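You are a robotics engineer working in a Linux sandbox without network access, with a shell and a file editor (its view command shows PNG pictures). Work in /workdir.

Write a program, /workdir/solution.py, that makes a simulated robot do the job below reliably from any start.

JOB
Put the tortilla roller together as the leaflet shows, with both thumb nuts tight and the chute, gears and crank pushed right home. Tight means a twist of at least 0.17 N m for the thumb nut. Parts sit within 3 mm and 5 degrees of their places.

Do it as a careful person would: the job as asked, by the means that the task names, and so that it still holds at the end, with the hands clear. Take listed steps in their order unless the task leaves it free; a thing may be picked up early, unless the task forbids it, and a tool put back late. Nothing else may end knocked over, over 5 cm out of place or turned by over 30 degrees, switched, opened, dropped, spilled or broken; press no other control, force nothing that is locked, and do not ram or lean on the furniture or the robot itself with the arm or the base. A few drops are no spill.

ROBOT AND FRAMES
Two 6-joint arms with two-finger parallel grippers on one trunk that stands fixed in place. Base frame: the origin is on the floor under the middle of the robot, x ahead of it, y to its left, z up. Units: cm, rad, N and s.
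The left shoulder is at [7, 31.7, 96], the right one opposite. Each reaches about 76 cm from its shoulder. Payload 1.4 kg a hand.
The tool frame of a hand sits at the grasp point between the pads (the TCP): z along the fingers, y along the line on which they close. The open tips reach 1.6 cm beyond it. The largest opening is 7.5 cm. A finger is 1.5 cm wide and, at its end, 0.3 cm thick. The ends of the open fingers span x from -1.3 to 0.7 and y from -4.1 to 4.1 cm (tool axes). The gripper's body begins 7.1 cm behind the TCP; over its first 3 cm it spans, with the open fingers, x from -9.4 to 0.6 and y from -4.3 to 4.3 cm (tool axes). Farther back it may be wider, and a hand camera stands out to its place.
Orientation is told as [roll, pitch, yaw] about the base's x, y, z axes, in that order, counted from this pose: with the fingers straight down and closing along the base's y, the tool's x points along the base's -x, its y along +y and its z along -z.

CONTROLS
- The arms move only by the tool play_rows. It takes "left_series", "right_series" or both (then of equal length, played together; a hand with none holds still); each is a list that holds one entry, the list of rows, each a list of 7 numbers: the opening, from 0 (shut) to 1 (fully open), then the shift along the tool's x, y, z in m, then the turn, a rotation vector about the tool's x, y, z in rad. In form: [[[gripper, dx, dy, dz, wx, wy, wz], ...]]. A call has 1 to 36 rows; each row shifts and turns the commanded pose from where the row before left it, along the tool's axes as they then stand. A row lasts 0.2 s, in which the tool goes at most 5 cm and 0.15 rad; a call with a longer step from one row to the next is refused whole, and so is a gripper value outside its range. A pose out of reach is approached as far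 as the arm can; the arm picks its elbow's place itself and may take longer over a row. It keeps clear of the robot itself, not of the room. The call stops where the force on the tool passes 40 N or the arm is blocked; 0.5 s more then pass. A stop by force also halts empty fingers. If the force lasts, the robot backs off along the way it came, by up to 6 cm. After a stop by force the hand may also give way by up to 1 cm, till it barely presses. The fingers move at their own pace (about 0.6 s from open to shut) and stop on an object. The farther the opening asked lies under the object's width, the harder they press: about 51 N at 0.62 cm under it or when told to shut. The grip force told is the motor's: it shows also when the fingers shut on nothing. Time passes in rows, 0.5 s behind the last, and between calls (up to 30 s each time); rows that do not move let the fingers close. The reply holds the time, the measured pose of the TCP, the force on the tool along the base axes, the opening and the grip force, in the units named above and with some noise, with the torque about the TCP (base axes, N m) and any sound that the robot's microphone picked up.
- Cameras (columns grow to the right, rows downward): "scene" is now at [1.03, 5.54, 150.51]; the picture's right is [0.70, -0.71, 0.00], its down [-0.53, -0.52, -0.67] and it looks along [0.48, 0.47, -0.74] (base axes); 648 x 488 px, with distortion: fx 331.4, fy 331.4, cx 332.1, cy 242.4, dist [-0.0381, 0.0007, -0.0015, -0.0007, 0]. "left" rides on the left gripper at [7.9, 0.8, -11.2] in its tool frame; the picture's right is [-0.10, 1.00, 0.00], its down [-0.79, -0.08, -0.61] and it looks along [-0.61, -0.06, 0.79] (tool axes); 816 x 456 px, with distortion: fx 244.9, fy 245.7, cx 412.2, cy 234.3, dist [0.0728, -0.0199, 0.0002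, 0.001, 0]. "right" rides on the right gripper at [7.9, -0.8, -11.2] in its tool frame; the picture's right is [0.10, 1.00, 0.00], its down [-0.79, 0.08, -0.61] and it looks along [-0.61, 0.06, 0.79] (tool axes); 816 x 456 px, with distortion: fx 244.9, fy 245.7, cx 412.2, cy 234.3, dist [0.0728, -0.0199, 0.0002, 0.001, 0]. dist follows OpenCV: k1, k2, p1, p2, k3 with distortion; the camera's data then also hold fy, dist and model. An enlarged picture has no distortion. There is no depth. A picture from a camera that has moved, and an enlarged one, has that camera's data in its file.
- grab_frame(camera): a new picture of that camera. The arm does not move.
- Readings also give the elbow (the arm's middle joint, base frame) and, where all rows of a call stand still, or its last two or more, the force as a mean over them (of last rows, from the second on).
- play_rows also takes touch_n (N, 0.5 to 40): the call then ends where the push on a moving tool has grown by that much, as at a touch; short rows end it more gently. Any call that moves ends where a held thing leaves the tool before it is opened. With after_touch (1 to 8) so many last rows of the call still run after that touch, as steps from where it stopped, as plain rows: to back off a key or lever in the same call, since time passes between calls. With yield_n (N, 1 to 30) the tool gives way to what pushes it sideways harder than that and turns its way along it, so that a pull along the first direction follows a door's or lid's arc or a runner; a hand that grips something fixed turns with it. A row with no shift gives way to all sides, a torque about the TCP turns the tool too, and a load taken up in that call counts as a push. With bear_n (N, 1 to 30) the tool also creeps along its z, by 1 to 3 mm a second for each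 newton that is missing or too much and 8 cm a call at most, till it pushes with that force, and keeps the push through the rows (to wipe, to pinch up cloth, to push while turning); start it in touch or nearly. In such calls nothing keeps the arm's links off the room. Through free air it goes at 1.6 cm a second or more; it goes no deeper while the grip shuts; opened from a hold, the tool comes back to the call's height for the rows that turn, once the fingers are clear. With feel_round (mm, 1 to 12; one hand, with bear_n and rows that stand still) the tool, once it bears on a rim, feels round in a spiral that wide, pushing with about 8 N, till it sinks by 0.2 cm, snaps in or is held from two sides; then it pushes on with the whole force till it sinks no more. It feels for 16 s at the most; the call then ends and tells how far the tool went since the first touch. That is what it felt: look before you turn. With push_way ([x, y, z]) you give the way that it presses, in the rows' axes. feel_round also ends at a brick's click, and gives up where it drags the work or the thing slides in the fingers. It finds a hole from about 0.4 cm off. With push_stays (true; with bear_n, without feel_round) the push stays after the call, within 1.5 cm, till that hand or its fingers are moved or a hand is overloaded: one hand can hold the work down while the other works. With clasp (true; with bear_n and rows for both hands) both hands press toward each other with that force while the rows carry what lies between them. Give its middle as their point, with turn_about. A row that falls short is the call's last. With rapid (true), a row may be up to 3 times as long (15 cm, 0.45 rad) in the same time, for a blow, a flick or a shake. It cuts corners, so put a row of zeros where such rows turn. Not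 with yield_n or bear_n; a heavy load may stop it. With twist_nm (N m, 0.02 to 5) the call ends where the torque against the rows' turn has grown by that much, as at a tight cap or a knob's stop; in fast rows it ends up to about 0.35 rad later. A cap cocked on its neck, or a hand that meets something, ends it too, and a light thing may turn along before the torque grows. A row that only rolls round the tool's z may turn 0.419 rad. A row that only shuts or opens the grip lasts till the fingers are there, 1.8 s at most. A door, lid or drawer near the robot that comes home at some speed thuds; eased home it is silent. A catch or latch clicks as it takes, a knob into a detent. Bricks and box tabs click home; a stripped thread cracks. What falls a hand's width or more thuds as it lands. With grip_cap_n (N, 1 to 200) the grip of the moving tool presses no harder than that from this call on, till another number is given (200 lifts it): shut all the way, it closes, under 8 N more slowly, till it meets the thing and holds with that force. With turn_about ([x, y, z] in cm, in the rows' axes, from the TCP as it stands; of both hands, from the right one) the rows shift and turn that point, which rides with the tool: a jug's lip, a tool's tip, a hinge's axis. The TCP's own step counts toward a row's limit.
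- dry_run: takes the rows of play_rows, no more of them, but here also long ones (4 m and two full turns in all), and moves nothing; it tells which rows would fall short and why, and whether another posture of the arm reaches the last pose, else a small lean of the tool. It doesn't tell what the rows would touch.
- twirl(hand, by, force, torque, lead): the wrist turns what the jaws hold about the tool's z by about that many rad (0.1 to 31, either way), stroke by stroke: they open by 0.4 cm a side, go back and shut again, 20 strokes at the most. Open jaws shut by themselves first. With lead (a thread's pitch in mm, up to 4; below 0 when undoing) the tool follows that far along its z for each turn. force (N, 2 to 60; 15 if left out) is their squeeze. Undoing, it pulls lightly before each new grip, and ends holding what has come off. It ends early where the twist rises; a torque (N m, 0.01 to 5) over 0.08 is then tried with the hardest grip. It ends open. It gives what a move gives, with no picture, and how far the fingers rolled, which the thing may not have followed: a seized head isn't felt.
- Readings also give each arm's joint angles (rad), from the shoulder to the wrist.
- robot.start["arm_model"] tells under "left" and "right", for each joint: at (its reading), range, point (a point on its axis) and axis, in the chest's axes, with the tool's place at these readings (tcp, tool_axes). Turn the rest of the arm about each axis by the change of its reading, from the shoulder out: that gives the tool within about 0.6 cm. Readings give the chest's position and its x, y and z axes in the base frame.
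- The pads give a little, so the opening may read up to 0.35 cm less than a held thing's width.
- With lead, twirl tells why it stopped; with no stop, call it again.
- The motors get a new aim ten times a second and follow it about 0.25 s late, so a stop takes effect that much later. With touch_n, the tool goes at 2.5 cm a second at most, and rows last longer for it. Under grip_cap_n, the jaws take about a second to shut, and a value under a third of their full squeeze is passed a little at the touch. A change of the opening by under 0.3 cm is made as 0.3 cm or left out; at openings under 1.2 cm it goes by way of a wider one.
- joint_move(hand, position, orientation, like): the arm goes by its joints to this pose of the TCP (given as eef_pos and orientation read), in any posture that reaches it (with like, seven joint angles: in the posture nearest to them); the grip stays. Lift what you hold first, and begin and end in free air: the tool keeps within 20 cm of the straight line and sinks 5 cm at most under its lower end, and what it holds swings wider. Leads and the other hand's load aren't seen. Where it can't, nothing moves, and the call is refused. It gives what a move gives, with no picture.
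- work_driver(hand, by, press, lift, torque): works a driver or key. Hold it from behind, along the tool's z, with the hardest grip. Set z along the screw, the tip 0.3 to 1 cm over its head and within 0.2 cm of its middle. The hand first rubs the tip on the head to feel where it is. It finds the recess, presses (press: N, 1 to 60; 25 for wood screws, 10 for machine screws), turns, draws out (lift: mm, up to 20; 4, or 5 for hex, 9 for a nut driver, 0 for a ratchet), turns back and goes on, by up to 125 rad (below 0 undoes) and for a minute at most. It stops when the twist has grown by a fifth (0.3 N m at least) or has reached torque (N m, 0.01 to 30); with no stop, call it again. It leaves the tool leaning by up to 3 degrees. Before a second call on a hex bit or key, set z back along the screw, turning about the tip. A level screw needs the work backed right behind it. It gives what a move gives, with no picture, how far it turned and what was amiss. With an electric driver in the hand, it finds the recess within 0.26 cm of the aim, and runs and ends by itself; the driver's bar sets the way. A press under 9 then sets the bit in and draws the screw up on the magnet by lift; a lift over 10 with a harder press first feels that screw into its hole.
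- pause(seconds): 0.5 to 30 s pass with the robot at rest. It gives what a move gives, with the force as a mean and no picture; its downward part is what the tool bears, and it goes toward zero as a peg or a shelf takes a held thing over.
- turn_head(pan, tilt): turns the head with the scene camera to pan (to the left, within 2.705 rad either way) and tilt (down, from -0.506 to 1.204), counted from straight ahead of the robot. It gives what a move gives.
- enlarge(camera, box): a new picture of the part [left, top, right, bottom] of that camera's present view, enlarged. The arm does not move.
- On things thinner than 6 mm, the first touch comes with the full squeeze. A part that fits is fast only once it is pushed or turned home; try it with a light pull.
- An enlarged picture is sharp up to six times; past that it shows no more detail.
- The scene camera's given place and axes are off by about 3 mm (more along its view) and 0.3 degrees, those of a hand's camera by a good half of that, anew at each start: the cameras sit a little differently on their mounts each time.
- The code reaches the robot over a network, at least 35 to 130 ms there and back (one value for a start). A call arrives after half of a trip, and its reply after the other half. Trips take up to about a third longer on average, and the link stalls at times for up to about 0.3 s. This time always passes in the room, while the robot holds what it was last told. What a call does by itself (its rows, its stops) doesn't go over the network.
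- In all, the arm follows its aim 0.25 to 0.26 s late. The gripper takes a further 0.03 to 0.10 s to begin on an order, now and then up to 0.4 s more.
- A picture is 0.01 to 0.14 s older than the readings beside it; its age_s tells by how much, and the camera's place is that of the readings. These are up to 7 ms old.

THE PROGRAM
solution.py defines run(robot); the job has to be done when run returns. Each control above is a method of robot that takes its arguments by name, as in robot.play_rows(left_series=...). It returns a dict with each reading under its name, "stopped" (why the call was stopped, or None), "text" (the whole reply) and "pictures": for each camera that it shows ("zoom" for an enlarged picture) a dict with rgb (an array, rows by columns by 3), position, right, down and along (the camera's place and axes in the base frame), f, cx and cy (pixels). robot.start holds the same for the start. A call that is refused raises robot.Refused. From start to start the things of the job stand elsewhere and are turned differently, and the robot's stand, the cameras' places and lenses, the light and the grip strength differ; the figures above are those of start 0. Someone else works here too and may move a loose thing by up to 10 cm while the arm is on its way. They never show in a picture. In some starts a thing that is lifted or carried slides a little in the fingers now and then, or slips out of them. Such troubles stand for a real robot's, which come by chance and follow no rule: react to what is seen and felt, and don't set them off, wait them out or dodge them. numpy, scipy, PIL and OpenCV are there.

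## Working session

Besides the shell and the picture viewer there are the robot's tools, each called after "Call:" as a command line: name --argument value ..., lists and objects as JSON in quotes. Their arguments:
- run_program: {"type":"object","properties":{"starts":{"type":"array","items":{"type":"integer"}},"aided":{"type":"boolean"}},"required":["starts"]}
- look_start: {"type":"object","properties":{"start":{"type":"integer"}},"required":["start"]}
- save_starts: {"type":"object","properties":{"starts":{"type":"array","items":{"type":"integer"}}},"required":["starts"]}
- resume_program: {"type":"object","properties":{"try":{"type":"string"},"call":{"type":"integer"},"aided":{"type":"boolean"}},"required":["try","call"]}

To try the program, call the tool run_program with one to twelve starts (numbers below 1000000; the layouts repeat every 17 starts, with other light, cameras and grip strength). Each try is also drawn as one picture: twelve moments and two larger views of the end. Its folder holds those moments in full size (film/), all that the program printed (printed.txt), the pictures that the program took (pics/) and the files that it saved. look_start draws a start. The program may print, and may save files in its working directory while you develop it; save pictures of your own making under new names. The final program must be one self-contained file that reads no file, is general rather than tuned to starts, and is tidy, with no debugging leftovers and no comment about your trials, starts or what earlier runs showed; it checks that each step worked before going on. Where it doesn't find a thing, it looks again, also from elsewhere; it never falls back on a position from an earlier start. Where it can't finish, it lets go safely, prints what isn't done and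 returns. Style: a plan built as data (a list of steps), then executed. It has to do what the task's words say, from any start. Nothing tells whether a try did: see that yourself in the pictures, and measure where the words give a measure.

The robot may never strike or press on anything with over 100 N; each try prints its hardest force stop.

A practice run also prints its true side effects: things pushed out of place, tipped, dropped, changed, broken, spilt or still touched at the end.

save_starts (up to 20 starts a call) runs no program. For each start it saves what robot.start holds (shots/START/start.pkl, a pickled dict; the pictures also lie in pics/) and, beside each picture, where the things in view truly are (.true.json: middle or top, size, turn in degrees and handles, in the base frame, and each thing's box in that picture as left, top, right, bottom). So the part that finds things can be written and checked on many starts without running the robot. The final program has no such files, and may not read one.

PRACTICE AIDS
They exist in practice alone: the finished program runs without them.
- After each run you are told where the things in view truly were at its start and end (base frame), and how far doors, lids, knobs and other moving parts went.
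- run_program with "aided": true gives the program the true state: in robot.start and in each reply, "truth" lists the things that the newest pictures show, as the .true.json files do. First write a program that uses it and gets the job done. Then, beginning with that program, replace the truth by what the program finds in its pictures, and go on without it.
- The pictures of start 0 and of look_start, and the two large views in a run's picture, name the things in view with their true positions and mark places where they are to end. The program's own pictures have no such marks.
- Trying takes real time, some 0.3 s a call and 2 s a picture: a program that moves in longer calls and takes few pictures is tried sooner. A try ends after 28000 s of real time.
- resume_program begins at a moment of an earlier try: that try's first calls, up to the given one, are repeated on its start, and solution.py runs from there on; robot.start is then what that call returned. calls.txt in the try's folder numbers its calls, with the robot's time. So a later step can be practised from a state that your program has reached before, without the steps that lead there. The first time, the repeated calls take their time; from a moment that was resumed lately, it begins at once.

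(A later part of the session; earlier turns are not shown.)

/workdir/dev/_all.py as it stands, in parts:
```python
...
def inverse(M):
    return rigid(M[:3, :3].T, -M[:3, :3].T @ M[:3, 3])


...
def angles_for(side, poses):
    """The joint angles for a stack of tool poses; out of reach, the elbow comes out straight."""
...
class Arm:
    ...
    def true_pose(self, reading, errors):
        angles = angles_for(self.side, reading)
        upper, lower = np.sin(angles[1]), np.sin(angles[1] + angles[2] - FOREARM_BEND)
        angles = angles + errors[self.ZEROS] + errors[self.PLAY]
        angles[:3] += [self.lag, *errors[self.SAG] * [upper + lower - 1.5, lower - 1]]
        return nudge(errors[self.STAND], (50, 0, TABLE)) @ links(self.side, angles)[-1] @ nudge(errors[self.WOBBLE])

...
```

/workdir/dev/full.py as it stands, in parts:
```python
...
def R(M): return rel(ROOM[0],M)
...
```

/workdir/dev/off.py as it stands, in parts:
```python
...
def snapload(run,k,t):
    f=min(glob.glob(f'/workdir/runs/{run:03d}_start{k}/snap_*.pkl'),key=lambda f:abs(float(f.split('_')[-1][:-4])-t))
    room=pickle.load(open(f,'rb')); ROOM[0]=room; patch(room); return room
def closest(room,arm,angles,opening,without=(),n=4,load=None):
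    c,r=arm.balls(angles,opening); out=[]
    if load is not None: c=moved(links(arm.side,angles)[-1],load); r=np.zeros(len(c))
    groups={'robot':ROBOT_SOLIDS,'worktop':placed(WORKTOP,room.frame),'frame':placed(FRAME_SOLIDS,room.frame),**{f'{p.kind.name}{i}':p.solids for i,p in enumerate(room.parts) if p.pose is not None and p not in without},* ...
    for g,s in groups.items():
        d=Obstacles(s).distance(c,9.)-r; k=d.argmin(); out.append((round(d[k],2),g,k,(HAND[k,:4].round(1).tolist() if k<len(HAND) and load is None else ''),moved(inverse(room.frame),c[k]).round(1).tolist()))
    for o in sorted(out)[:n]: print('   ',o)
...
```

```bash
cd /workdir; cat > dev/st2.py <<'E'
import re,glob,collections
C=collections.defaultdict(collections.Counter)
for f in sorted(glob.glob('/workdir/runs/04[7-9]_*/log.txt')+glob.glob('/workdir/runs/05[3-9]_*/log.txt')+glob.glob('/workdir/runs/06*/log.txt')):
    last=None
    for l in open(f):
        m=re.match(r' hold (.*) (left|right) cost=(\S+) w=(\S+)',l)
        if m: last=(m[1],m[4] if m[1]=='crank' else '',float(m[3]),l.strip())
        if last and (l.startswith(' entry') or l.startswith('Setback') or 'let go' in l):
            key=last[:2]+(('<7' if last[2]<7 else '<16' if last[2]<16 else 'hi'),)
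            r='ok' if not l.startswith('Setback') else l.split('": ')[1][:22]
            C[key][r]+=1
            if last[0]=='crank' or 'met' in r: print(f[14:25],r,last[3][5:])
            last=None
for k in sorted(C): print(k,dict(C[k]))
E
python dev/st2.py
```

```text
047_start1/ ok crank right cost=4.8 w=2.1 p=[ 32.8 -19.4   1.7] z=[-0.64  0.02 -0.77] y=[-0.03 -1.    0.01]
047_start1/ ok crank right cost=4.6 w=2.1 p=[ -6.4 -19.6   1.6] z=[-0.55  0.33 -0.77] y=[-0.49 -0.87 -0.01]
047_start1/ ok crank right cost=4.6 w=2.1 p=[ -6.4 -19.4   1.6] z=[-0.55  0.34 -0.77] y=[-0.51 -0.86 -0.01]
047_start1/ ok crank right cost=4.6 w=2.1 p=[ -6.3 -19.5   1.6] z=[-0.55  0.32 -0.77] y=[-0.49 -0.87 -0.01]
047_start1/ ok crank right cost=4.7 w=2.1 p=[ -6.2 -19.6   1.6] z=[-0.55  0.33 -0.77] y=[-0.5  -0.87 -0.01]
047_start1/ ok crank right cost=4.6 w=2.1 p=[ -6.1 -19.5   1.6] z=[-0.55  0.33 -0.77] y=[-0.5  -0.87 -0.01]
047_start14 the hand met something crank right cost=5.1 w=2.1 p=[ 30.2 -17.5   1.6] z=[-0.7   0.3  -0.65] y=[-0.39 -0.92 -0.01]
047_start14 ok crank right cost=6.4 w=2.1 p=[ 33.4 -11.6   1.9] z=[-0.15  0.07 -0.99] y=[-0.4  -0.92 -0.01]
047_start15 ok crank right cost=5.6 w=1.0 p=[ 22.3 -16.5   1.8] z=[-0.    0.01 -1.  ] y=[-0.91 -0.43 -0.  ]
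047_start16 ok crank right cost=5.2 w=1.0 p=[ 19.8 -16.9   1.9] z=[ 0.    0.01 -1.  ] y=[-0.99 -0.14 -0.01]
047_start2/ ok crank right cost=5.2 w=1.0 p=[ 23.4 -16.3   1.9] z=[ 0.01  0.02 -1.  ] y=[-0.99  0.13 -0.  ]
047_start4/ ok crank right cost=4.8 w=2.1 p=[ 28.5 -17.8   1.7] z=[-0.63 -0.11 -0.77] y=[ 0.16 -0.99  0.01]
047_start4/ ok crank right cost=4.4 w=2.1 p=[ -6.3 -19.6   1.6] z=[-0.55  0.33 -0.77] y=[-0.5  -0.87 -0.01]
047_start4/ ok crank right cost=15.6 w=2.2 p=[ -6.3 -20.1   1.3] z=[-0.52  0.31 -0.79] y=[-0.51 -0.86  0.  ]
047_start4/ ok crank left cost=5.6 w=2.1 p=[ -6.8 -20.    2.3] z=[-0. -0. -1.] y=[ 0.48  0.88 -0.  ]
047_start4/ ok crank right cost=5.7 w=2.1 p=[ -8.9 -20.6   1.7] z=[-0.37  0.53 -0.76] y=[-0.82 -0.58 -0.01]
047_start4/ ok crank right cost=4.5 w=2.1 p=[18.7 -2.1  1.6] z=[-0.32  0.56 -0.77] y=[-0.86 -0.51 -0.01]
047_start4/ ok crank left cost=5.9 w=2.1 p=[ -7.  -19.4   2.3] z=[-0.01 -0.   -1.  ] y=[ 0.47  0.88 -0.  ]
047_start4/ the hand met something crank left cost=5.7 w=2.1 p=[ -7.1 -18.4   2. ] z=[-0.  0. -1.] y=[0.28 0.96 0.  ]
047_start7/ ok crank right cost=6.5 w=2.1 p=[32.8 -8.8  2.1] z=[-0.17 -0.04 -0.98] y=[ 0.23 -0.97  0.  ]
047_start8/ ok crank right cost=6.2 w=2.1 p=[ 17.3 -15.6   1.7] z=[-0.64 -0.06 -0.77] y=[ 0.1  -0.99 -0.01]
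047_start8/ ok crank right cost=6.2 w=2.1 p=[18.5  1.7  1.7] z=[ 0.02  0.65 -0.76] y=[-1.    0.02 -0.01]
047_start8/ ok crank right cost=6.2 w=2.1 p=[14.6 -6.4  1.7] z=[ 0.01  0.64 -0.76] y=[-1.    0.01 -0.01]
047_start8/ ok crank right cost=6.2 w=2.1 p=[14.6 -6.4  1.7] z=[ 0.    0.64 -0.77] y=[-1.   -0.   -0.01]
047_start8/ ok crank right cost=4.6 w=2.1 p=[ -4.2 -19.4   1.7] z=[-0.55  0.33 -0.77] y=[-0.5  -0.87 -0.01]
047_start8/ ok crank right cost=6.2 w=2.1 p=[18.6  1.8  1.8] z=[ 0.02  0.65 -0.76] y=[-1.    0.02 -0.02]
049_start17 the hand met something chute left cost=11.4 w=0.3 p=[15.6 -6.   4. ] z=[-0.11  0.13 -0.98] y=[-0.73 -0.68 -0.01]
049_start17 the hand met something nut left cost=2.4 w=2.3 p=[-13.7  -2.8   1.9] z=[ 0.52  0.23 -0.82] y=[-0.41  0.91  0.  ]
049_start17 the hand met something nut left cost=2.7 w=2.3 p=[-13.7  -2.7   2.1] z=[ 0.57  0.06 -0.82] y=[ 0.1 -1.  -0. ]
049_start17 ok crank left cost=5.6 w=1.0 p=[ 22.6 -16.6   1.7] z=[ 0.02  0.01 -1.  ] y=[-0.93  0.36 -0.02]
049_start18 ok crank right cost=5.3 w=2.1 p=[ 32.8 -19.4   1.7] z=[-0.64  0.01 -0.77] y=[-0.03 -1.    0.01]
049_start20 ok crank right cost=27.7 w=1.0 p=[ 31.9 -15.    1.9] z=[ 0.    0.01 -1.  ] y=[-0.97 -0.26 -0.01]
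049_start20 ok crank right cost=27.8 w=1.0 p=[ 37.5 -20.2   2.1] z=[ 0.    0.01 -1.  ] y=[-1.    0.01 -0.  ]
049_start20 ok crank right cost=27.7 w=1.0 p=[ 37.4 -20.2   2. ] z=[ 0.    0.01 -1.  ] y=[-1. -0. -0.]
049_start20 ok crank right cost=27.7 w=1.0 p=[ 37.5 -20.1   2. ] z=[ 0.    0.01 -1.  ] y=[-1.   -0.01 -0.  ]
049_start20 ok crank right cost=27.7 w=1.0 p=[ 37.4 -20.2   2.1] z=[ 0.    0.01 -1.  ] y=[-1.  0. -0.]
049_start20 ok crank right cost=27.7 w=1.0 p=[ 37.4 -20.2   2.1] z=[ 0.    0.01 -1.  ] y=[-1. -0. -0.]
049_start20 ok crank right cost=27.7 w=1.0 p=[ 37.5 -20.3   2. ] z=[ 0.    0.01 -1.  ] y=[-1. -0. -0.]
049_start20 ok crank right cost=27.7 w=1.0 p=[ 37.4 -20.2   2. ] z=[ 0.01  0.01 -1.  ] y=[-1.    0.   -0.01]
049_start20 ok crank right cost=27.8 w=1.0 p=[ 37.5 -20.1   2.1] z=[ 0.01  0.01 -1.  ] y=[-1.    0.   -0.01]
049_start20 ok crank right cost=27.8 w=1.0 p=[ 37.6 -20.2   2.1] z=[ 0.01  0.01 -1.  ] y=[-1.    0.   -0.01]
049_start20 ok crank right cost=27.7 w=1.0 p=[ 37.4 -20.1   2.1] z=[ 0.01  0.01 -1.  ] y=[-1.    0.   -0.01]
049_start20 ok crank right cost=27.7 w=1.0 p=[ 37.5 -20.2   2.1] z=[ 0.01  0.01 -1.  ] y=[-1.    0.01 -0.01]
049_start20 ok crank right cost=27.7 w=1.0 p=[ 37.5 -20.1   2.1] z=[ 0.01  0.01 -1.  ] y=[-1.    0.   -0.01]
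049_start20 ok crank right cost=27.7 w=1.0 p=[ 37.3 -20.1   2. ] z=[ 0.01  0.01 -1.  ] y=[-1.    0.   -0.01]
049_start20 ok crank right cost=27.8 w=1.0 p=[ 37.5 -20.1   2.1] z=[ 0.    0.01 -1.  ] y=[-1.  0. -0.]
049_start20 ok crank right cost=27.7 w=1.0 p=[ 37.5 -20.2   2.1] z=[ 0.01  0.01 -1.  ] y=[-1.   -0.   -0.01]
049_start20 ok crank right cost=27.8 w=1.0 p=[ 37.6 -20.1   2.1] z=[ 0.01  0.01 -1.  ] y=[-1.   -0.01 -0.01]
049_start20 ok crank right cost=27.7 w=1.0 p=[ 37.4 -20.2   2.1] z=[ 0.    0.01 -1.  ] y=[-1.  0. -0.]
049_start20 ok crank right cost=27.7 w=1.0 p=[ 37.4 -20.1   2.1] z=[ 0.    0.01 -1.  ] y=[-1. -0. -0.]
049_start20 ok crank right cost=27.8 w=1.0 p=[ 37.5 -20.1   2.1] z=[ 0.01  0.01 -1.  ] y=[-1.    0.   -0.01]
049_start20 ok crank right cost=27.7 w=1.0 p=[ 37.3 -20.1   2.1] z=[ 0.01  0.01 -1.  ] y=[-1.   -0.   -0.01]
049_start20 ok crank right cost=27.7 w=1.0 p=[ 37.5 -20.2   2.1] z=[ 0.01  0.01 -1.  ] y=[-1.    0.01 -0.01]
049_start20 ok crank right cost=27.7 w=1.0 p=[ 37.4 -20.1   2.1] z=[ 0.01  0.01 -1.  ] y=[-1.    0.   -0.01]
049_start20 ok crank right cost=27.7 w=1.0 p=[ 37.5 -20.2   2.1] z=[ 0.01  0.01 -1.  ] y=[-1.    0.   -0.01]
049_start20 ok crank right cost=27.8 w=1.0 p=[ 37.5 -20.1   2.1] z=[ 0.01  0.01 -1.  ] y=[-1.    0.   -0.01]
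049_start20 ok crank right cost=27.8 w=1.0 p=[ 37.5 -20.1   2.1] z=[ 0.    0.01 -1.  ] y=[-1.  0. -0.]
049_start20 ok crank right cost=27.7 w=1.0 p=[ 37.4 -20.2   2.1] z=[ 0.01  0.01 -1.  ] y=[-1.    0.   -0.01]
049_start20 ok crank right cost=27.8 w=1.0 p=[ 37.5 -20.2   2.1] z=[ 0.    0.01 -1.  ] y=[-1.    0.01 -0.  ]
049_start20 ok crank right cost=27.7 w=1.0 p=[ 37.4 -20.2   2.1] z=[ 0.    0.01 -1.  ] y=[-1.  0. -0.]
049_start20 ok crank right cost=27.8 w=1.0 p=[ 37.5 -20.2   2.1] z=[ 0.    0.01 -1.  ] y=[-1.    0.01 -0.  ]
049_start21 the crank is not where crank right cost=5.1 w=1.0 p=[ 25.7 -14.7   1.9] z=[ 0.  0. -1.] y=[-0.99 -0.15 -0.  ]
049_start21 ok crank right cost=5.3 w=1.0 p=[21.9 -8.6  1.9] z=[ 0.    0.01 -1.  ] y=[-0.98 -0.18 -0.01]
049_start23 ok crank right cost=6.2 w=2.1 p=[ 22.9 -12.8   2. ] z=[-0.17  0.02 -0.99] y=[-0.12 -0.99  0.  ]
049_start25 ok crank right cost=7.1 w=2.1 p=[ 17.3 -15.6   1.7] z=[-0.64 -0.06 -0.77] y=[ 0.1  -0.99 -0.01]
049_start26 ok crank right cost=27.6 w=1.0 p=[ 20.  -19.3   2. ] z=[-0.    0.01 -1.  ] y=[-0.96 -0.27 -0.  ]
049_start26 ok crank right cost=27.6 w=1.0 p=[ 37.5 -20.2   2. ] z=[ 0.    0.01 -1.  ] y=[-1.    0.01 -0.  ]
049_start26 ok crank right cost=27.6 w=1.0 p=[ 37.3 -20.2   2. ] z=[-0.    0.01 -1.  ] y=[-1. -0.  0.]
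049_start26 ok crank right cost=27.6 w=1.0 p=[ 37.5 -20.1   2.1] z=[ 0.    0.01 -1.  ] y=[-1.  0. -0.]
049_start26 ok crank right cost=27.6 w=1.0 p=[ 37.5 -20.1   2. ] z=[ 0.    0.01 -1.  ] y=[-1.  0. -0.]
049_start26 ok crank right cost=27.7 w=1.0 p=[ 37.4 -20.1   2.1] z=[-0.    0.01 -1.  ] y=[-1.    0.01  0.  ]
049_start26 ok crank right cost=27.7 w=1.0 p=[ 37.6 -20.2   2.1] z=[ 0.  0. -1.] y=[-1.  0. -0.]
049_start26 ok crank right cost=27.6 w=1.0 p=[ 37.4 -20.1   2.1] z=[-0.    0.01 -1.  ] y=[-1. -0.  0.]
049_start26 ok crank right cost=27.6 w=1.0 p=[ 37.5 -20.1   2. ] z=[ 0.  0. -1.] y=[-1. -0. -0.]
049_start26 ok crank right cost=27.6 w=1.0 p=[ 37.5 -20.1   2. ] z=[ 0.    0.01 -1.  ] y=[-1.  0. -0.]
049_start26 ok crank right cost=27.6 w=1.0 p=[ 37.4 -20.1   2.1] z=[ 0.    0.01 -1.  ] y=[-1.  0. -0.]
049_start26 ok crank right cost=27.6 w=1.0 p=[ 37.5 -20.1   2.1] z=[ 0.    0.01 -1.  ] y=[-1. -0. -0.]
049_start26 ok crank right cost=27.6 w=1.0 p=[ 37.5 -20.2   2.1] z=[ 0.  0. -1.] y=[-1.  0. -0.]
049_start26 ok crank right cost=27.7 w=1.0 p=[ 37.4 -20.1   2.1] z=[-0.    0.01 -1.  ] y=[-1. -0.  0.]
049_start26 ok crank right cost=27.6 w=1.0 p=[ 37.6 -20.1   2.1] z=[ 0.    0.01 -1.  ] y=[-1. -0. -0.]
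049_start26 ok crank right cost=27.6 w=1.0 p=[ 37.4 -20.3   2.1] z=[ 0.    0.01 -1.  ] y=[-1. -0. -0.]
049_start26 ok crank right cost=27.6 w=1.0 p=[ 37.4 -20.1   2.1] z=[ 0.    0.01 -1.  ] y=[-1.  0. -0.]
049_start26 ok crank right cost=27.6 w=1.0 p=[ 37.6 -20.1   2.1] z=[ 0.  0. -1.] y=[-1.    0.01 -0.  ]
049_start26 ok crank right cost=27.6 w=1.0 p=[ 37.4 -20.    2.1] z=[-0.  0. -1.] y=[-1.  0.  0.]
049_start26 ok crank right cost=27.6 w=1.0 p=[ 37.5 -20.1   2.1] z=[ 0.    0.01 -1.  ] y=[-1. -0. -0.]
049_start26 ok crank right cost=27.6 w=1.0 p=[ 37.4 -20.1   2.1] z=[ 0.  0. -1.] y=[-1.  0. -0.]
049_start26 ok crank right cost=27.6 w=1.0 p=[ 37.4 -20.    2. ] z=[-0.    0.01 -1.  ] y=[-1.  0.  0.]
049_start26 ok crank right cost=27.6 w=1.0 p=[ 37.4 -20.1   2.1] z=[ 0.  0. -1.] y=[-1. -0. -0.]
049_start26 ok crank right cost=27.6 w=1.0 p=[ 37.5 -20.1   2.1] z=[ 0.    0.01 -1.  ] y=[-1. -0. -0.]
049_start26 ok crank right cost=27.7 w=1.0 p=[ 37.4 -20.1   2.1] z=[-0.  0. -1.] y=[-1.  0.  0.]
049_start26 ok crank right cost=27.6 w=1.0 p=[ 37.5 -20.2   2.1] z=[ 0.    0.01 -1.  ] y=[-1.  0. -0.]
049_start27 ok crank right cost=5.4 w=1.0 p=[ 26.4 -15.3   1.9] z=[-0.    0.01 -1.  ] y=[-0.87 -0.48 -0.  ]
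053_start19 ok crank right cost=7.0 w=2.1 p=[ 24.9 -19.8   1.7] z=[-0.64  0.09 -0.76] y=[-0.14 -0.99  0.  ]
053_start24 the hand met something plain roller left cost=21.8 w=1.2 p=[-31.4  22.8   2.1] z=[-0.15  0.84 -0.51] y=[-0.18  0.49  0.85]
053_start24 the hand met something crank right cost=5.8 w=2.1 p=[ 32.7 -15.6   2.1] z=[ 0.01  0.   -1.  ] y=[-0.23  0.97  0.  ]
053_start24 ok crank right cost=6.4 w=2.1 p=[32.8 -8.8  2.1] z=[-0.17 -0.04 -0.98] y=[ 0.23 -0.97  0.01]
053_start28 ok crank right cost=6.7 w=2.1 p=[30.8 -8.3  2. ] z=[-0.15 -0.09 -0.98] y=[ 0.47 -0.88  0.01]
053_start30 the hand met something plain roller left cost=22.9 w=2.6 p=[-10.3  14.8   2.5] z=[ 0.7   0.45 -0.55] y=[-0.02  0.79  0.62]
053_start30 the hand met something plain roller left cost=9.5 w=4.0 p=[-25.1  11.9   2.8] z=[ 0.07  0.46 -0.88] y=[0.14 0.87 0.47]
053_start30 ok crank right cost=5.5 w=2.1 p=[ 26.5 -10.7   2. ] z=[ 0.01 -0.   -1.  ] y=[-0.53  0.85 -0.  ]
053_start31 ok crank right cost=5.1 w=2.1 p=[ 30.1 -17.5   1.7] z=[-0.59  0.24 -0.77] y=[-0.38 -0.92  0.  ]
053_start32 ok crank right cost=6.3 w=2.1 p=[ 23.4 -12.3   2.1] z=[-0.16 -0.08 -0.98] y=[ 0.43 -0.9   0.01]
053_start33 ok crank right cost=7.0 w=2.1 p=[ 22.1 -20.    1.7] z=[-0.64 -0.09 -0.76] y=[ 0.13 -0.99  0.01]
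053_start34 the hand met something nut left cost=2.1 w=2.3 p=[-13.7  -2.8   1.9] z=[ 0.52  0.23 -0.82] y=[-0.41  0.91  0.  ]
('bar', '', '<16') {'ok': 11}
('bar', '', '<7') {'ok': 58, 'the bar is not where i': 1}
('bar', '', 'hi') {'ok': 18, 'the bar is not where i': 1}
('chute', '', '<16') {'ok': 12, 'the hand met something': 1}
('chute', '', '<7') {'ok': 28}
('crank', '1.0', '<7') {'ok': 6, 'the crank is not where': 1}
('crank', '1.0', 'hi') {'ok': 56}
('crank', '2.1', '<16') {'ok': 3}
('crank', '2.1', '<7') {'ok': 27, 'the hand met something': 3}
('crank', '2.2', '<16') {'ok': 1}
('forming roller', '', '<7') {'ok': 27, 'the forming roller is ': 2}
('forming roller', '', 'hi') {'ok': 1}
('gear', '', '<16') {'ok': 2}
('gear', '', '<7') {'ok': 50}
('hopper', '', '<7') {'ok': 17}
('nut', '', '<16') {'ok': 1}
('nut', '', '<7') {'ok': 56, 'the hand met something': 3, 'the nut is not where i': 2}
('nut', '', 'hi') {'ok': 10, 'the nut is not where i': 1}
('plain roller', '', '<16') {'ok': 7, 'the hand met something': 1}
('plain roller', '', '<7') {'ok': 22}
('plain roller', '', 'hi') {'ok': 10, 'the hand met something': 2}
```

```bash
cd /workdir; sed -n 186,214p src/c_models.py | cut -c1-220; cd dev; cat > x26.py <<'E'
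from off import *
for run,k,t,p,o in((53,34,785,(31.8,48.19,76.05),3.5),):
    room=snapload(run,k,t); arm=room.arms[0]
    M=arm.reading; M[:3,3]=p; T=arm.true_pose(M,arm.errors); print(R(T),(inverse(room.frame)@T)[:3,:3].T)
    closest(room,arm,angles_for(1,T),o,n=5)
E
python x26.py
```

```text
# ---------------------------------------------------------------- the hand, in the tool's axes

FINGER = np.array([(-6.5, -7.6, 0.45, 2.5), (-5.0, -6.3, 0.39, 2.1), (-1.1, -3.05, 0.11, 0.67), (FINGER_END, -0.5, 0.0, 0.27)])
FINGER_EDGE = 0.6


def hand_shape(opening, with_body=True):
    """FINGER's rows give, from base to tip: z, the x of the sloping edge, the set-back of the pad and the thickness."""
    fingers = [loft([level(rectangle(x, FINGER_EDGE, *sorted(k * (opening / 2 + back + np.array([0, thick])))), z)
                     for z, x, back, thick in FINGER[0 if with_body else 1:]]) for k in (-1, 1)]
    return Shape(*fingers, *[block((-9.4, -6.5, -9.5), (0.7, 6.5, -6.5))] * with_body)


def hand_balls():
    """Balls that fill the shut hand: x, y, z, radius, and the way each goes as the hand opens."""
    balls = []
    for z in (1.42, 0.95, 0.35, -0.35, -1.1, -2.0, -3.0, -4.2, -5.5, -6.7):
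        x, back, thick = (np.interp(z, FINGER[:, 0], FINGER[:, k]) for k in (1, 2, 3))
        radius = thick / 2
        across = np.linspace(x + radius, FINGER_EDGE - radius, int((FINGER_EDGE - x) / (0.45 + 1.2 * radius)) + 1)
        balls += [(u, k * (back + radius), z, radius, k) for u in across for k in (-1, 1)]
    balls += [(x, y, -8.3, 1.6, 0) for x in (-8.2, -5.7, -3.1, -0.6) for y in (-3.2, -1.1, 1.1, 3.2)]
    balls += [(-4.44, 0, -12, 3.5, 0), (-4.44, 0, -15, 3.5, 0), (-8.2, 0, -10.5, 2.3, 0), (8.5, 0, -12.2, 2.8, 0)]
    return np.array(balls + [(x, 0, -12.6, 1.6, 0) for x in (0, 2, 4, 6)])


HAND = hand_balls()
[-13.55  -3.04   2.14] [-32.4 143.8  11.4] [[-0.758 -0.353 -0.549]
 [-0.435  0.9    0.022]
 [ 0.487  0.255 -0.836]]
    (np.float64(0.31), 'nut11', np.int64(7), [-0.2, 0.2, 1.0, 0.2], [-13.8, -1.0, 1.5])
    (np.float64(0.56), 'bar7', np.int64(86), [-8.2, -3.2, -8.3, 1.6], [-10.0, -5.1, 13.5])
    (np.float64(0.75), 'frame', np.int64(76), [-6.4, -1.7, -6.7, 1.2], [-10.5, -5.6, 11.2])
    (np.float64(0.82), 'worktop', np.int64(2), [0.5, -0.2, 1.4, 0.1], [-12.4, -4.5, 0.7])
    (np.float64(1.65), 'forming roller5', np.int64(66), [-5.6, -1.5, -5.5, 1.1], [-10.5, -5.4, 9.8])
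```

```bash
cd /workdir && wc -l src/*.py && cat dev/opt.json && cat mk.sh && cat solution.py && ls runs | tail -12
```

```text
    82 src/a_geometry.py
   174 src/b_shape.py
   214 src/c_models.py
   230 src/d_vision.py
   298 src/e_arm.py
   144 src/f_room.py
   247 src/g_plan.py
   372 src/i_hands.py
   289 src/j_find.py
   439 src/k_steps.py
    97 src/z_main.py
  2586 total
{"setbacks":3,"verb":1,"cap":2600}
#!/bin/bash
# make a stub solution.py that runs dev/$1.py
cat > /workdir/solution.py <<F
import sys
sys.dont_write_bytecode=True
sys.path.insert(0,'/workdir/dev')
from $1 import run
F
import sys
sys.dont_write_bytecode=True
sys.path.insert(0,'/workdir/dev')
from full import run
050_start20
051_start20
052_start20
053_start19
053_start24
053_start28
053_start29
053_start30
053_start31
053_start32
053_start33
053_start34
```

```bash
cd /workdir && cat src/c_models.py
```

```text
# ---------------------------------------------------------------- the machine and its parts
# The machine's axes: origin on the table between the studs, x to the crank's side, y to the back, z up.

TABLE, BOARD_TOP = 74.0, 0.8
BASE_TOP, AXLE_HEIGHT, WALL_TOP, STUD_TOP = 1.2, 9.5, 11.2, 13.4
WALL_X, STUD_X, AXLE_Y, ROD_Y, ROD_Z = 7.7, 7.8, 2.1, 5.42, 10.0
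LEFT_END, RIGHT_END = 10.6, 11.0
TOOTH, RIDGE, FINGER_END = 2 * np.pi / 28, 2 * np.pi / 18, 1.55


def mirrored(half):
    half = np.array(half, float)
    return np.vstack([half, half[::-1] * [-1, 1]])


def spins(axis, count):
    return [turn(axis, 2 * np.pi * k / count) for k in range(count)]


def frame_shape():
    wall = mirrored([(7.2, BASE_TOP), (6.41, 10.8), (6.0, WALL_TOP), (AXLE_Y + 0.79, WALL_TOP), (AXLE_Y + 0.645, 10.82),
                     *circle(0.645, 9, (AXLE_Y, 9.51), 0, -np.pi), (AXLE_Y - 0.645, 10.82), (AXLE_Y - 0.79, WALL_TOP)])
    window = np.vstack([circle(1.61, 9, (k * 2.17, 4.58), -k * np.pi / 2, np.pi) for k in (1, -1)])
    bends = [(8.21, 9.22), (-8.21, 9.22), (-8.21, -9.22), (8.21, -9.22)]
    rings = [level(np.vstack([circle(radius, 4, centre, k * np.pi / 2, np.pi / 2) for k, centre in enumerate(bends)]), z)
             for radius, z in ((0.19, 0.06), (0.27, 0.25), (0.27, 0.93), (0.19, 1.12), (0.02, BASE_TOP))]
    solids = [loft(rings, crease=180), block((-6.9, 6.2, BASE_TOP), (6.9, 6.78, 2.35))]
    for k in (-1, 1):
        solids += [prism(wall, k * WALL_X - 0.8, k * WALL_X + 0.8, [window], at=ALONG_X),
                   lathe([(0.39, -6.9), (0.39, 6.9)], 16, (k * ROD_Y, ROD_Z), at=ALONG_X, paint='any'),
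                   lathe([(0.27, WALL_TOP), (0.27, 13.25), (0.17, STUD_TOP)], 16, (k * STUD_X, 0), crease=180, paint='any')]
        solids += [lathe([(0.54, BASE_TOP), (0.38, 1.4)], 16, (k * 6.0, y), crease=180) for y in (-8.4, 8.4)]
    return Shape(*solids, paint='green')


def frame_solids():
    solids = [box((-8.5, -9.5, 0), (8.5, 9.5, BASE_TOP)), box((-6.9, 6.2, 0), (6.9, 6.8, 2.4))]
    for k in (-1, 1):
        x = k * WALL_X
        solids += [box((x - 0.8, -7.19, 0), (x + 0.8, 7.19, 5)), box((x - 0.8, -6.9, 5), (x + 0.8, 6.9, 8.9)),
                   box((x - 0.8, -6.55, 8.9), (x + 0.8, 6.55, WALL_TOP)),
                   rod(0.4, -6.9, 6.9, (k * ROD_Y, ROD_Z), ALONG_X), rod(0.3, WALL_TOP, STUD_TOP, (k * STUD_X, 0))]
    return solids


def grips(point, closing, approach, width, depths, tilts=range(-70, 71, 10), cost=0.0):
    """Ways to pinch a point: (the tool's pose, the width held, how poor a hold it is)."""
    found = []
    for depth in depths:
        for tilt in tilts:
            z = rotation(np.multiply(closing, tilt * DEG)) @ approach
            for y in (np.array(closing, float), np.negative(closing)):
                pose = rigid(np.array([np.cross(y, z), y, z]).T, point) @ shift(0.35 * depth - 0.06, 0, depth - FINGER_END)
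                found.append((pose, width, cost + 0.5 * (max(depths) - depth)))
    return found


def all_round(ways, turns):
    return [(M @ pose, width, cost) for M in turns for pose, width, cost in ways]


class Kind:
    """A kind of part: its looks, its bulk, how it can be held and can lie, and which turns leave it the same."""

    def __init__(self, name, colour, shape, solids, ways, rests, alike=(np.eye(4),), axle=None):
        self.name, self.colour, self.shape, self.solids, self.alike, self.axle = name, colour, shape, solids, np.array(alike), axle
        self.skin = skin(solids)
        self.core = np.array([moved(M, share * half * (np.arange(3) == half.argmax())) for M, half, _ in solids for share in (-0.6, 0, 0.6)])
        self.middle, self.size = (shape.low + shape.high) / 2, (shape.high - shape.low).max()
        self.grips, self.widths, self.costs = (np.array([way[k] for way in ways]) for k in range(3))
        self.rests = [self.grounded(M) for M in rests]

    def grounded(self, M):
        """The pose with this turn in which the part just touches the ground, over the origin."""
        return shift(*-moved(M, self.middle)[:2], -moved(M, self.skin)[:, 2].min()) @ M


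FULL_TURN = range(0, 360, 10)
UPRIGHT = np.eye(4)


def chute():
    wall = np.array([(-7.25, 0), (7.25, 0), (7.25, 5.8), (5.25, 5.8), (-7.25, 1.8)])
    slide = np.array([(-7.25, 0), (7.25, 5.0), (7.25, 5.3), (-7.25, 0.3)])
    shape = Shape(prism(wall, 6.4, 6.7, at=ALONG_X), prism(wall, -6.7, -6.4, at=ALONG_X),
                  prism(slide, -6.4, 6.4, at=ALONG_X, paint='pale'), paint='green')
    slope = shift(0, -7.25, 0) @ turn(X, np.arctan2(5, 14.5))
    solids, ways = [box((-6.4, 0.1, 0), (6.4, 15.3, 0.28), slope)], []
    for x in (-6.55, 6.55):
        solids += [box((x - 0.15, 0.55, 0), (x + 0.15, 13.7, 1.6), slope), box((x - 0.15, -7.25, 0), (x + 0.15, 0, 1.8)),
                   box((x - 0.15, -1, 0), (x + 0.15, 7.25, 3.8)), box((x - 0.15, 5.25, 3.8), (x + 0.15, 7.25, 5.8))]
        for y in (-4, -2.5, -1):
            ways += grips((x, y, 3.55 + 0.33 * y), X, -Z, 0.3, (0.55, 0.3), cost=-0.1 * y)
    return Kind('chute', 'any', shape, solids, ways, [UPRIGHT])


def square_end(end):
    """The chamfered square at the left end of a roller."""
    rings = [level(rectangle(-half, half, -half, half), x) for half, x in ((0.295, -end), (0.425, 0.14 - end), (0.425, -8.6))]
    return [loft(rings, at=ALONG_X), lathe([(0.6, -8.6), (0.6, -6.7)], 24, at=ALONG_X)]


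def roller(name, right_end, square_right):
    solids = [lathe([(1.87, -6.7), (2.0, -6.57), (2.0, 6.57), (1.87, 6.7)], 48, at=ALONG_X), *square_end(LEFT_END)]
    if square_right:
        solids += [(moved(turn(Z, np.pi), solid[0]), *solid[1:]) for solid in square_end(right_end)]
    else:
        solids.append(lathe([(0.6, 6.7), (0.6, right_end)], 24, at=ALONG_X))
    bulk = [rod(2.0, -6.7, 6.7, at=ALONG_X), rod(0.55, -LEFT_END, right_end, at=ALONG_X)]
    ways = grips((0, 0, 0), Y, -Z, 4.0, (1.0, 0.6), range(-50, 51, 10))
    ways += [way for x in (-7.9, 7.9) for way in grips((x, 0, 0), Y, -Z, 1.2, (0.9,), range(-40, 41, 10), 10)]
    return Kind(name, 'pale', Shape(*solids), bulk, ways, [UPRIGHT], spins(X, 36), X)


def bar():
    pegs = [((-0.8, y - 0.6, 0), (0.8, y + 0.6, 1)) for y in (-AXLE_Y, AXLE_Y)]
    shape = Shape(prism(rectangle(-0.9, 0.9, -4, 4), 1, 2, [circle(0.34, 20)]),
                  *[block(*peg, paint='brass') for peg in pegs], paint='green')
    solids = [box((-0.9, -4, 1), (0.9, 4, 2))] + [box(*peg) for peg in pegs]
    ways = grips((0, 0, 1.55), X, -Z, 1.8, (0.5, 0.3), FULL_TURN) + grips((0, 1.5, 1.55), X, -Z, 1.8, (0.5, 0.3, 0.1), FULL_TURN, 0.2)
    ways += grips((0, 3, 1.55), X, -Z, 1.8, (0.5,), FULL_TURN, 2) + grips((0, 0, 1.5), Z, X, 1.0, (0.2,), range(-30, 31, 10), 2)
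    return Kind('bar', 'green', shape, solids, ways, [UPRIGHT, turn(Y, np.pi / 2), turn(Y, np.pi)], spins(Z, 2))


def nut():
    knurl = prism(circle(np.tile([1.228, 1.189], 18), 36), 0.48, 1.6, [circle(0.322, 16)], crease=60)
    shape = Shape(knurl, lathe([(0.83, 0), (0.83, 0.48)], paint='brass'))
    ways = grips((0, 0, 1.05), Y, -Z, 2.3, (0.6, 0.4), range(-175, 180, 5))
    return Kind('nut', 'any', shape, [rod(1.15, 0, 1.6)], ways, [UPRIGHT, turn(X, np.pi), turn(X, np.pi / 2)], spins(Z, 18), Z)


def gear():
    angles = (np.arange(28)[:, None] + 0.14 + np.array([-0.37, -0.14, 0.14, 0.37])).ravel() * TOOTH
    teeth = np.stack([np.cos(angles), np.sin(angles)], 1) * np.tile([1.95, 2.24, 2.24, 1.95], 28)[:, None]
    shape = Shape(prism(teeth, -0.8, 0.8, [rectangle(-0.475, 0.475, -0.475, 0.475)], at=ALONG_X), paint='brass')
    ways = grips((0, 0, 1.3), X, -Z, 1.6, (0.7, 0.45), (0,)) + grips((0, 0, 0), Y, -Z, 4.0, (0.6,), range(0, 91, 10), 0.6)
    ways += grips((0.45, 0, 0), Y, -Z, 4.0, (0.6, 0.3), range(-30, 91, 10), 0.8)
    alike = [M @ flip for M in spins(X, 4) for flip in spins(Z, 2)]
    return Kind('gear', 'gold', shape, [rod(2.0, -0.8, 0.8, at=ALONG_X)], all_round(ways, spins(X, 48)[:12]),
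                [UPRIGHT, turn(Y, np.pi / 2)], alike, X)


def crank():
    end = (0, -6.6)
    shape = Shape(prism(circle(1.09), 0, 2.2, [rectangle(-0.455, 0.455, -0.455, 0.455)], at=ALONG_X),
                  block((0.2, -0.69, -5.75), (1.2, 0.69, -0.85)), lathe([(1.07, 0.2), (1.07, 1.2)], 32, end, at=ALONG_X),
                  lathe([(0.9, 1.2), (1.09, 1.8), (1.09, 6.0), (0.78, 6.6)], 32, end, at=ALONG_X, paint='brass'), paint='green')
    solids = [rod(1.1, 0, 2.2, at=ALONG_X), box((0.2, -0.7, -6.6), (1.2, 0.7, 0)), rod(1.1, 0.2, 6.6, end, ALONG_X)]
    ways = grips((0.7, 0, -2.4), X, Y, 1.0, (0.8,), FULL_TURN) + grips((0.7, 0, -3.4), X, Y, 1.0, (0.8,), FULL_TURN, 0.2)
    ways += grips((2.0, 0, 0), Z, Y, 2.15, (0.6,), FULL_TURN, 1) + grips((3.2, *end), Z, Y, 2.15, (0.7,), FULL_TURN, 3)
    return Kind('crank', 'green', shape, solids, ways, [turn(X, np.pi / 2), turn(X, -np.pi / 2), turn(Y, -np.pi / 2)])


def hopper():
    plate = mirrored([(4.3, 2.5), (4.3, 0), (4.92, 0), (4.92, 1.2), (5.88, 1.2), (5.88, 0), (6.4, 0), (6.4, 3), (3.04, 3), (5.35, 7.8)])
    wall = np.array([(2.48, 2.5), (2.8, 2.5), (5.35, 7.8), (5.03, 7.8)])
    lean = shift(0, 2.64, 2.5) @ turn(X, -np.arctan2(2.55, 5.3))
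    shape = Shape(*[solid for M in spins(Z, 2) for solid in (prism(plate, 6.1, 6.4, at=M @ ALONG_X), prism(wall, -6.1, 6.1, at=M @ ALONG_X))])
    half = [box((-6.4, -0.15, 0), (6.4, 0.15, 5.9), lean), box((6.1, -4, 2.5), (6.4, 4, 5.5)), box((6.1, -5, 5.5), (6.4, 5, 7.8)),
            box((6.1, -6.4, 0), (6.4, -4.3, 3)), box((6.1, 4.3, 0), (6.4, 6.4, 3))]
    ways = all_round(grips((0, 0, 4.9), Y, -Z, 0.3, (1.0,), range(-60, 61, 10)), [lean])
    ways += [way for y in (-2, 0, 2) for way in grips((6.25, y, 6.8), X, -Z, 0.3, (1.0,), cost=0.3 + 0.2 * abs(y))]
    return Kind('hopper', 'pale', shape, [solid for M in spins(Z, 2) for solid in placed(half, M)], ways, [UPRIGHT], spins(Z, 2))


def board():
    blocks = [((-11.5, -10.2, 0), (11.5, 10.2, BOARD_TOP))]
    blocks += [((-6.5, k * y - 0.25, BOARD_TOP), (6.5, k * y + 0.25, 1.4)) for y in (1.9, 5.27, 9.07) for k in (-1, 1)]
    shape = Shape(*[block(*one) for one in blocks], paint='brass')
    return Kind('board', 'brass', shape, [box(*one) for one in blocks], [], [UPRIGHT], spins(Z, 2))


def leaflet():
    sheet, lean = ((-20.4, 0, 0.1), (20.4, 0.3, 31)), turn(X, -20 * DEG)
    return Kind('leaflet', 'any', Shape(block(*sheet, at=lean)), [box((-21, -0.3, 0), (21, 1, 32), lean), box((-21, 0, 0), (21, 14, 3))], [], [UPRIGHT])


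GEAR_BLANK = Shape(lathe([(2.17, -0.8), (2.17, 0.8)], at=ALONG_X))
STUB = Shape(lathe([(0.6, -8.6), (0.6, -8.5)], 24, at=ALONG_X), square_end(LEFT_END)[0])
BOARD, LEAFLET = board(), leaflet()
FRAME, FRAME_SOLIDS = frame_shape(), frame_solids()
CHUTE, BAR, NUT, GEAR, CRANK, HOPPER = chute(), bar(), nut(), gear(), crank(), hopper()
PLAIN, FORMING = ROLLERS = roller('plain roller', 10.0, False), roller('forming roller', RIGHT_END, True)


# ---------------------------------------------------------------- the hand, in the tool's axes

FINGER = np.array([(-6.5, -7.6, 0.45, 2.5), (-5.0, -6.3, 0.39, 2.1), (-1.1, -3.05, 0.11, 0.67), (FINGER_END, -0.5, 0.0, 0.27)])
FINGER_EDGE = 0.6


def hand_shape(opening, with_body=True):
    """FINGER's rows give, from base to tip: z, the x of the sloping edge, the set-back of the pad and the thickness."""
    fingers = [loft([level(rectangle(x, FINGER_EDGE, *sorted(k * (opening / 2 + back + np.array([0, thick])))), z)
                     for z, x, back, thick in FINGER[0 if with_body else 1:]]) for k in (-1, 1)]
    return Shape(*fingers, *[block((-9.4, -6.5, -9.5), (0.7, 6.5, -6.5))] * with_body)


def hand_balls():
    """Balls that fill the shut hand: x, y, z, radius, and the way each goes as the hand opens."""
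    balls = []
    for z in (1.42, 0.95, 0.35, -0.35, -1.1, -2.0, -3.0, -4.2, -5.5, -6.7):
        x, back, thick = (np.interp(z, FINGER[:, 0], FINGER[:, k]) for k in (1, 2, 3))
        radius = thick / 2
        across = np.linspace(x + radius, FINGER_EDGE - radius, int((FINGER_EDGE - x) / (0.45 + 1.2 * radius)) + 1)
        balls += [(u, k * (back + radius), z, radius, k) for u in across for k in (-1, 1)]
    balls += [(x, y, -8.3, 1.6, 0) for x in (-8.2, -5.7, -3.1, -0.6) for y in (-3.2, -1.1, 1.1, 3.2)]
    balls += [(-4.44, 0, -12, 3.5, 0), (-4.44, 0, -15, 3.5, 0), (-8.2, 0, -10.5, 2.3, 0), (8.5, 0, -12.2, 2.8, 0)]
    return np.array(balls + [(x, 0, -12.6, 1.6, 0) for x in (0, 2, 4, 6)])


HAND = hand_balls()
```

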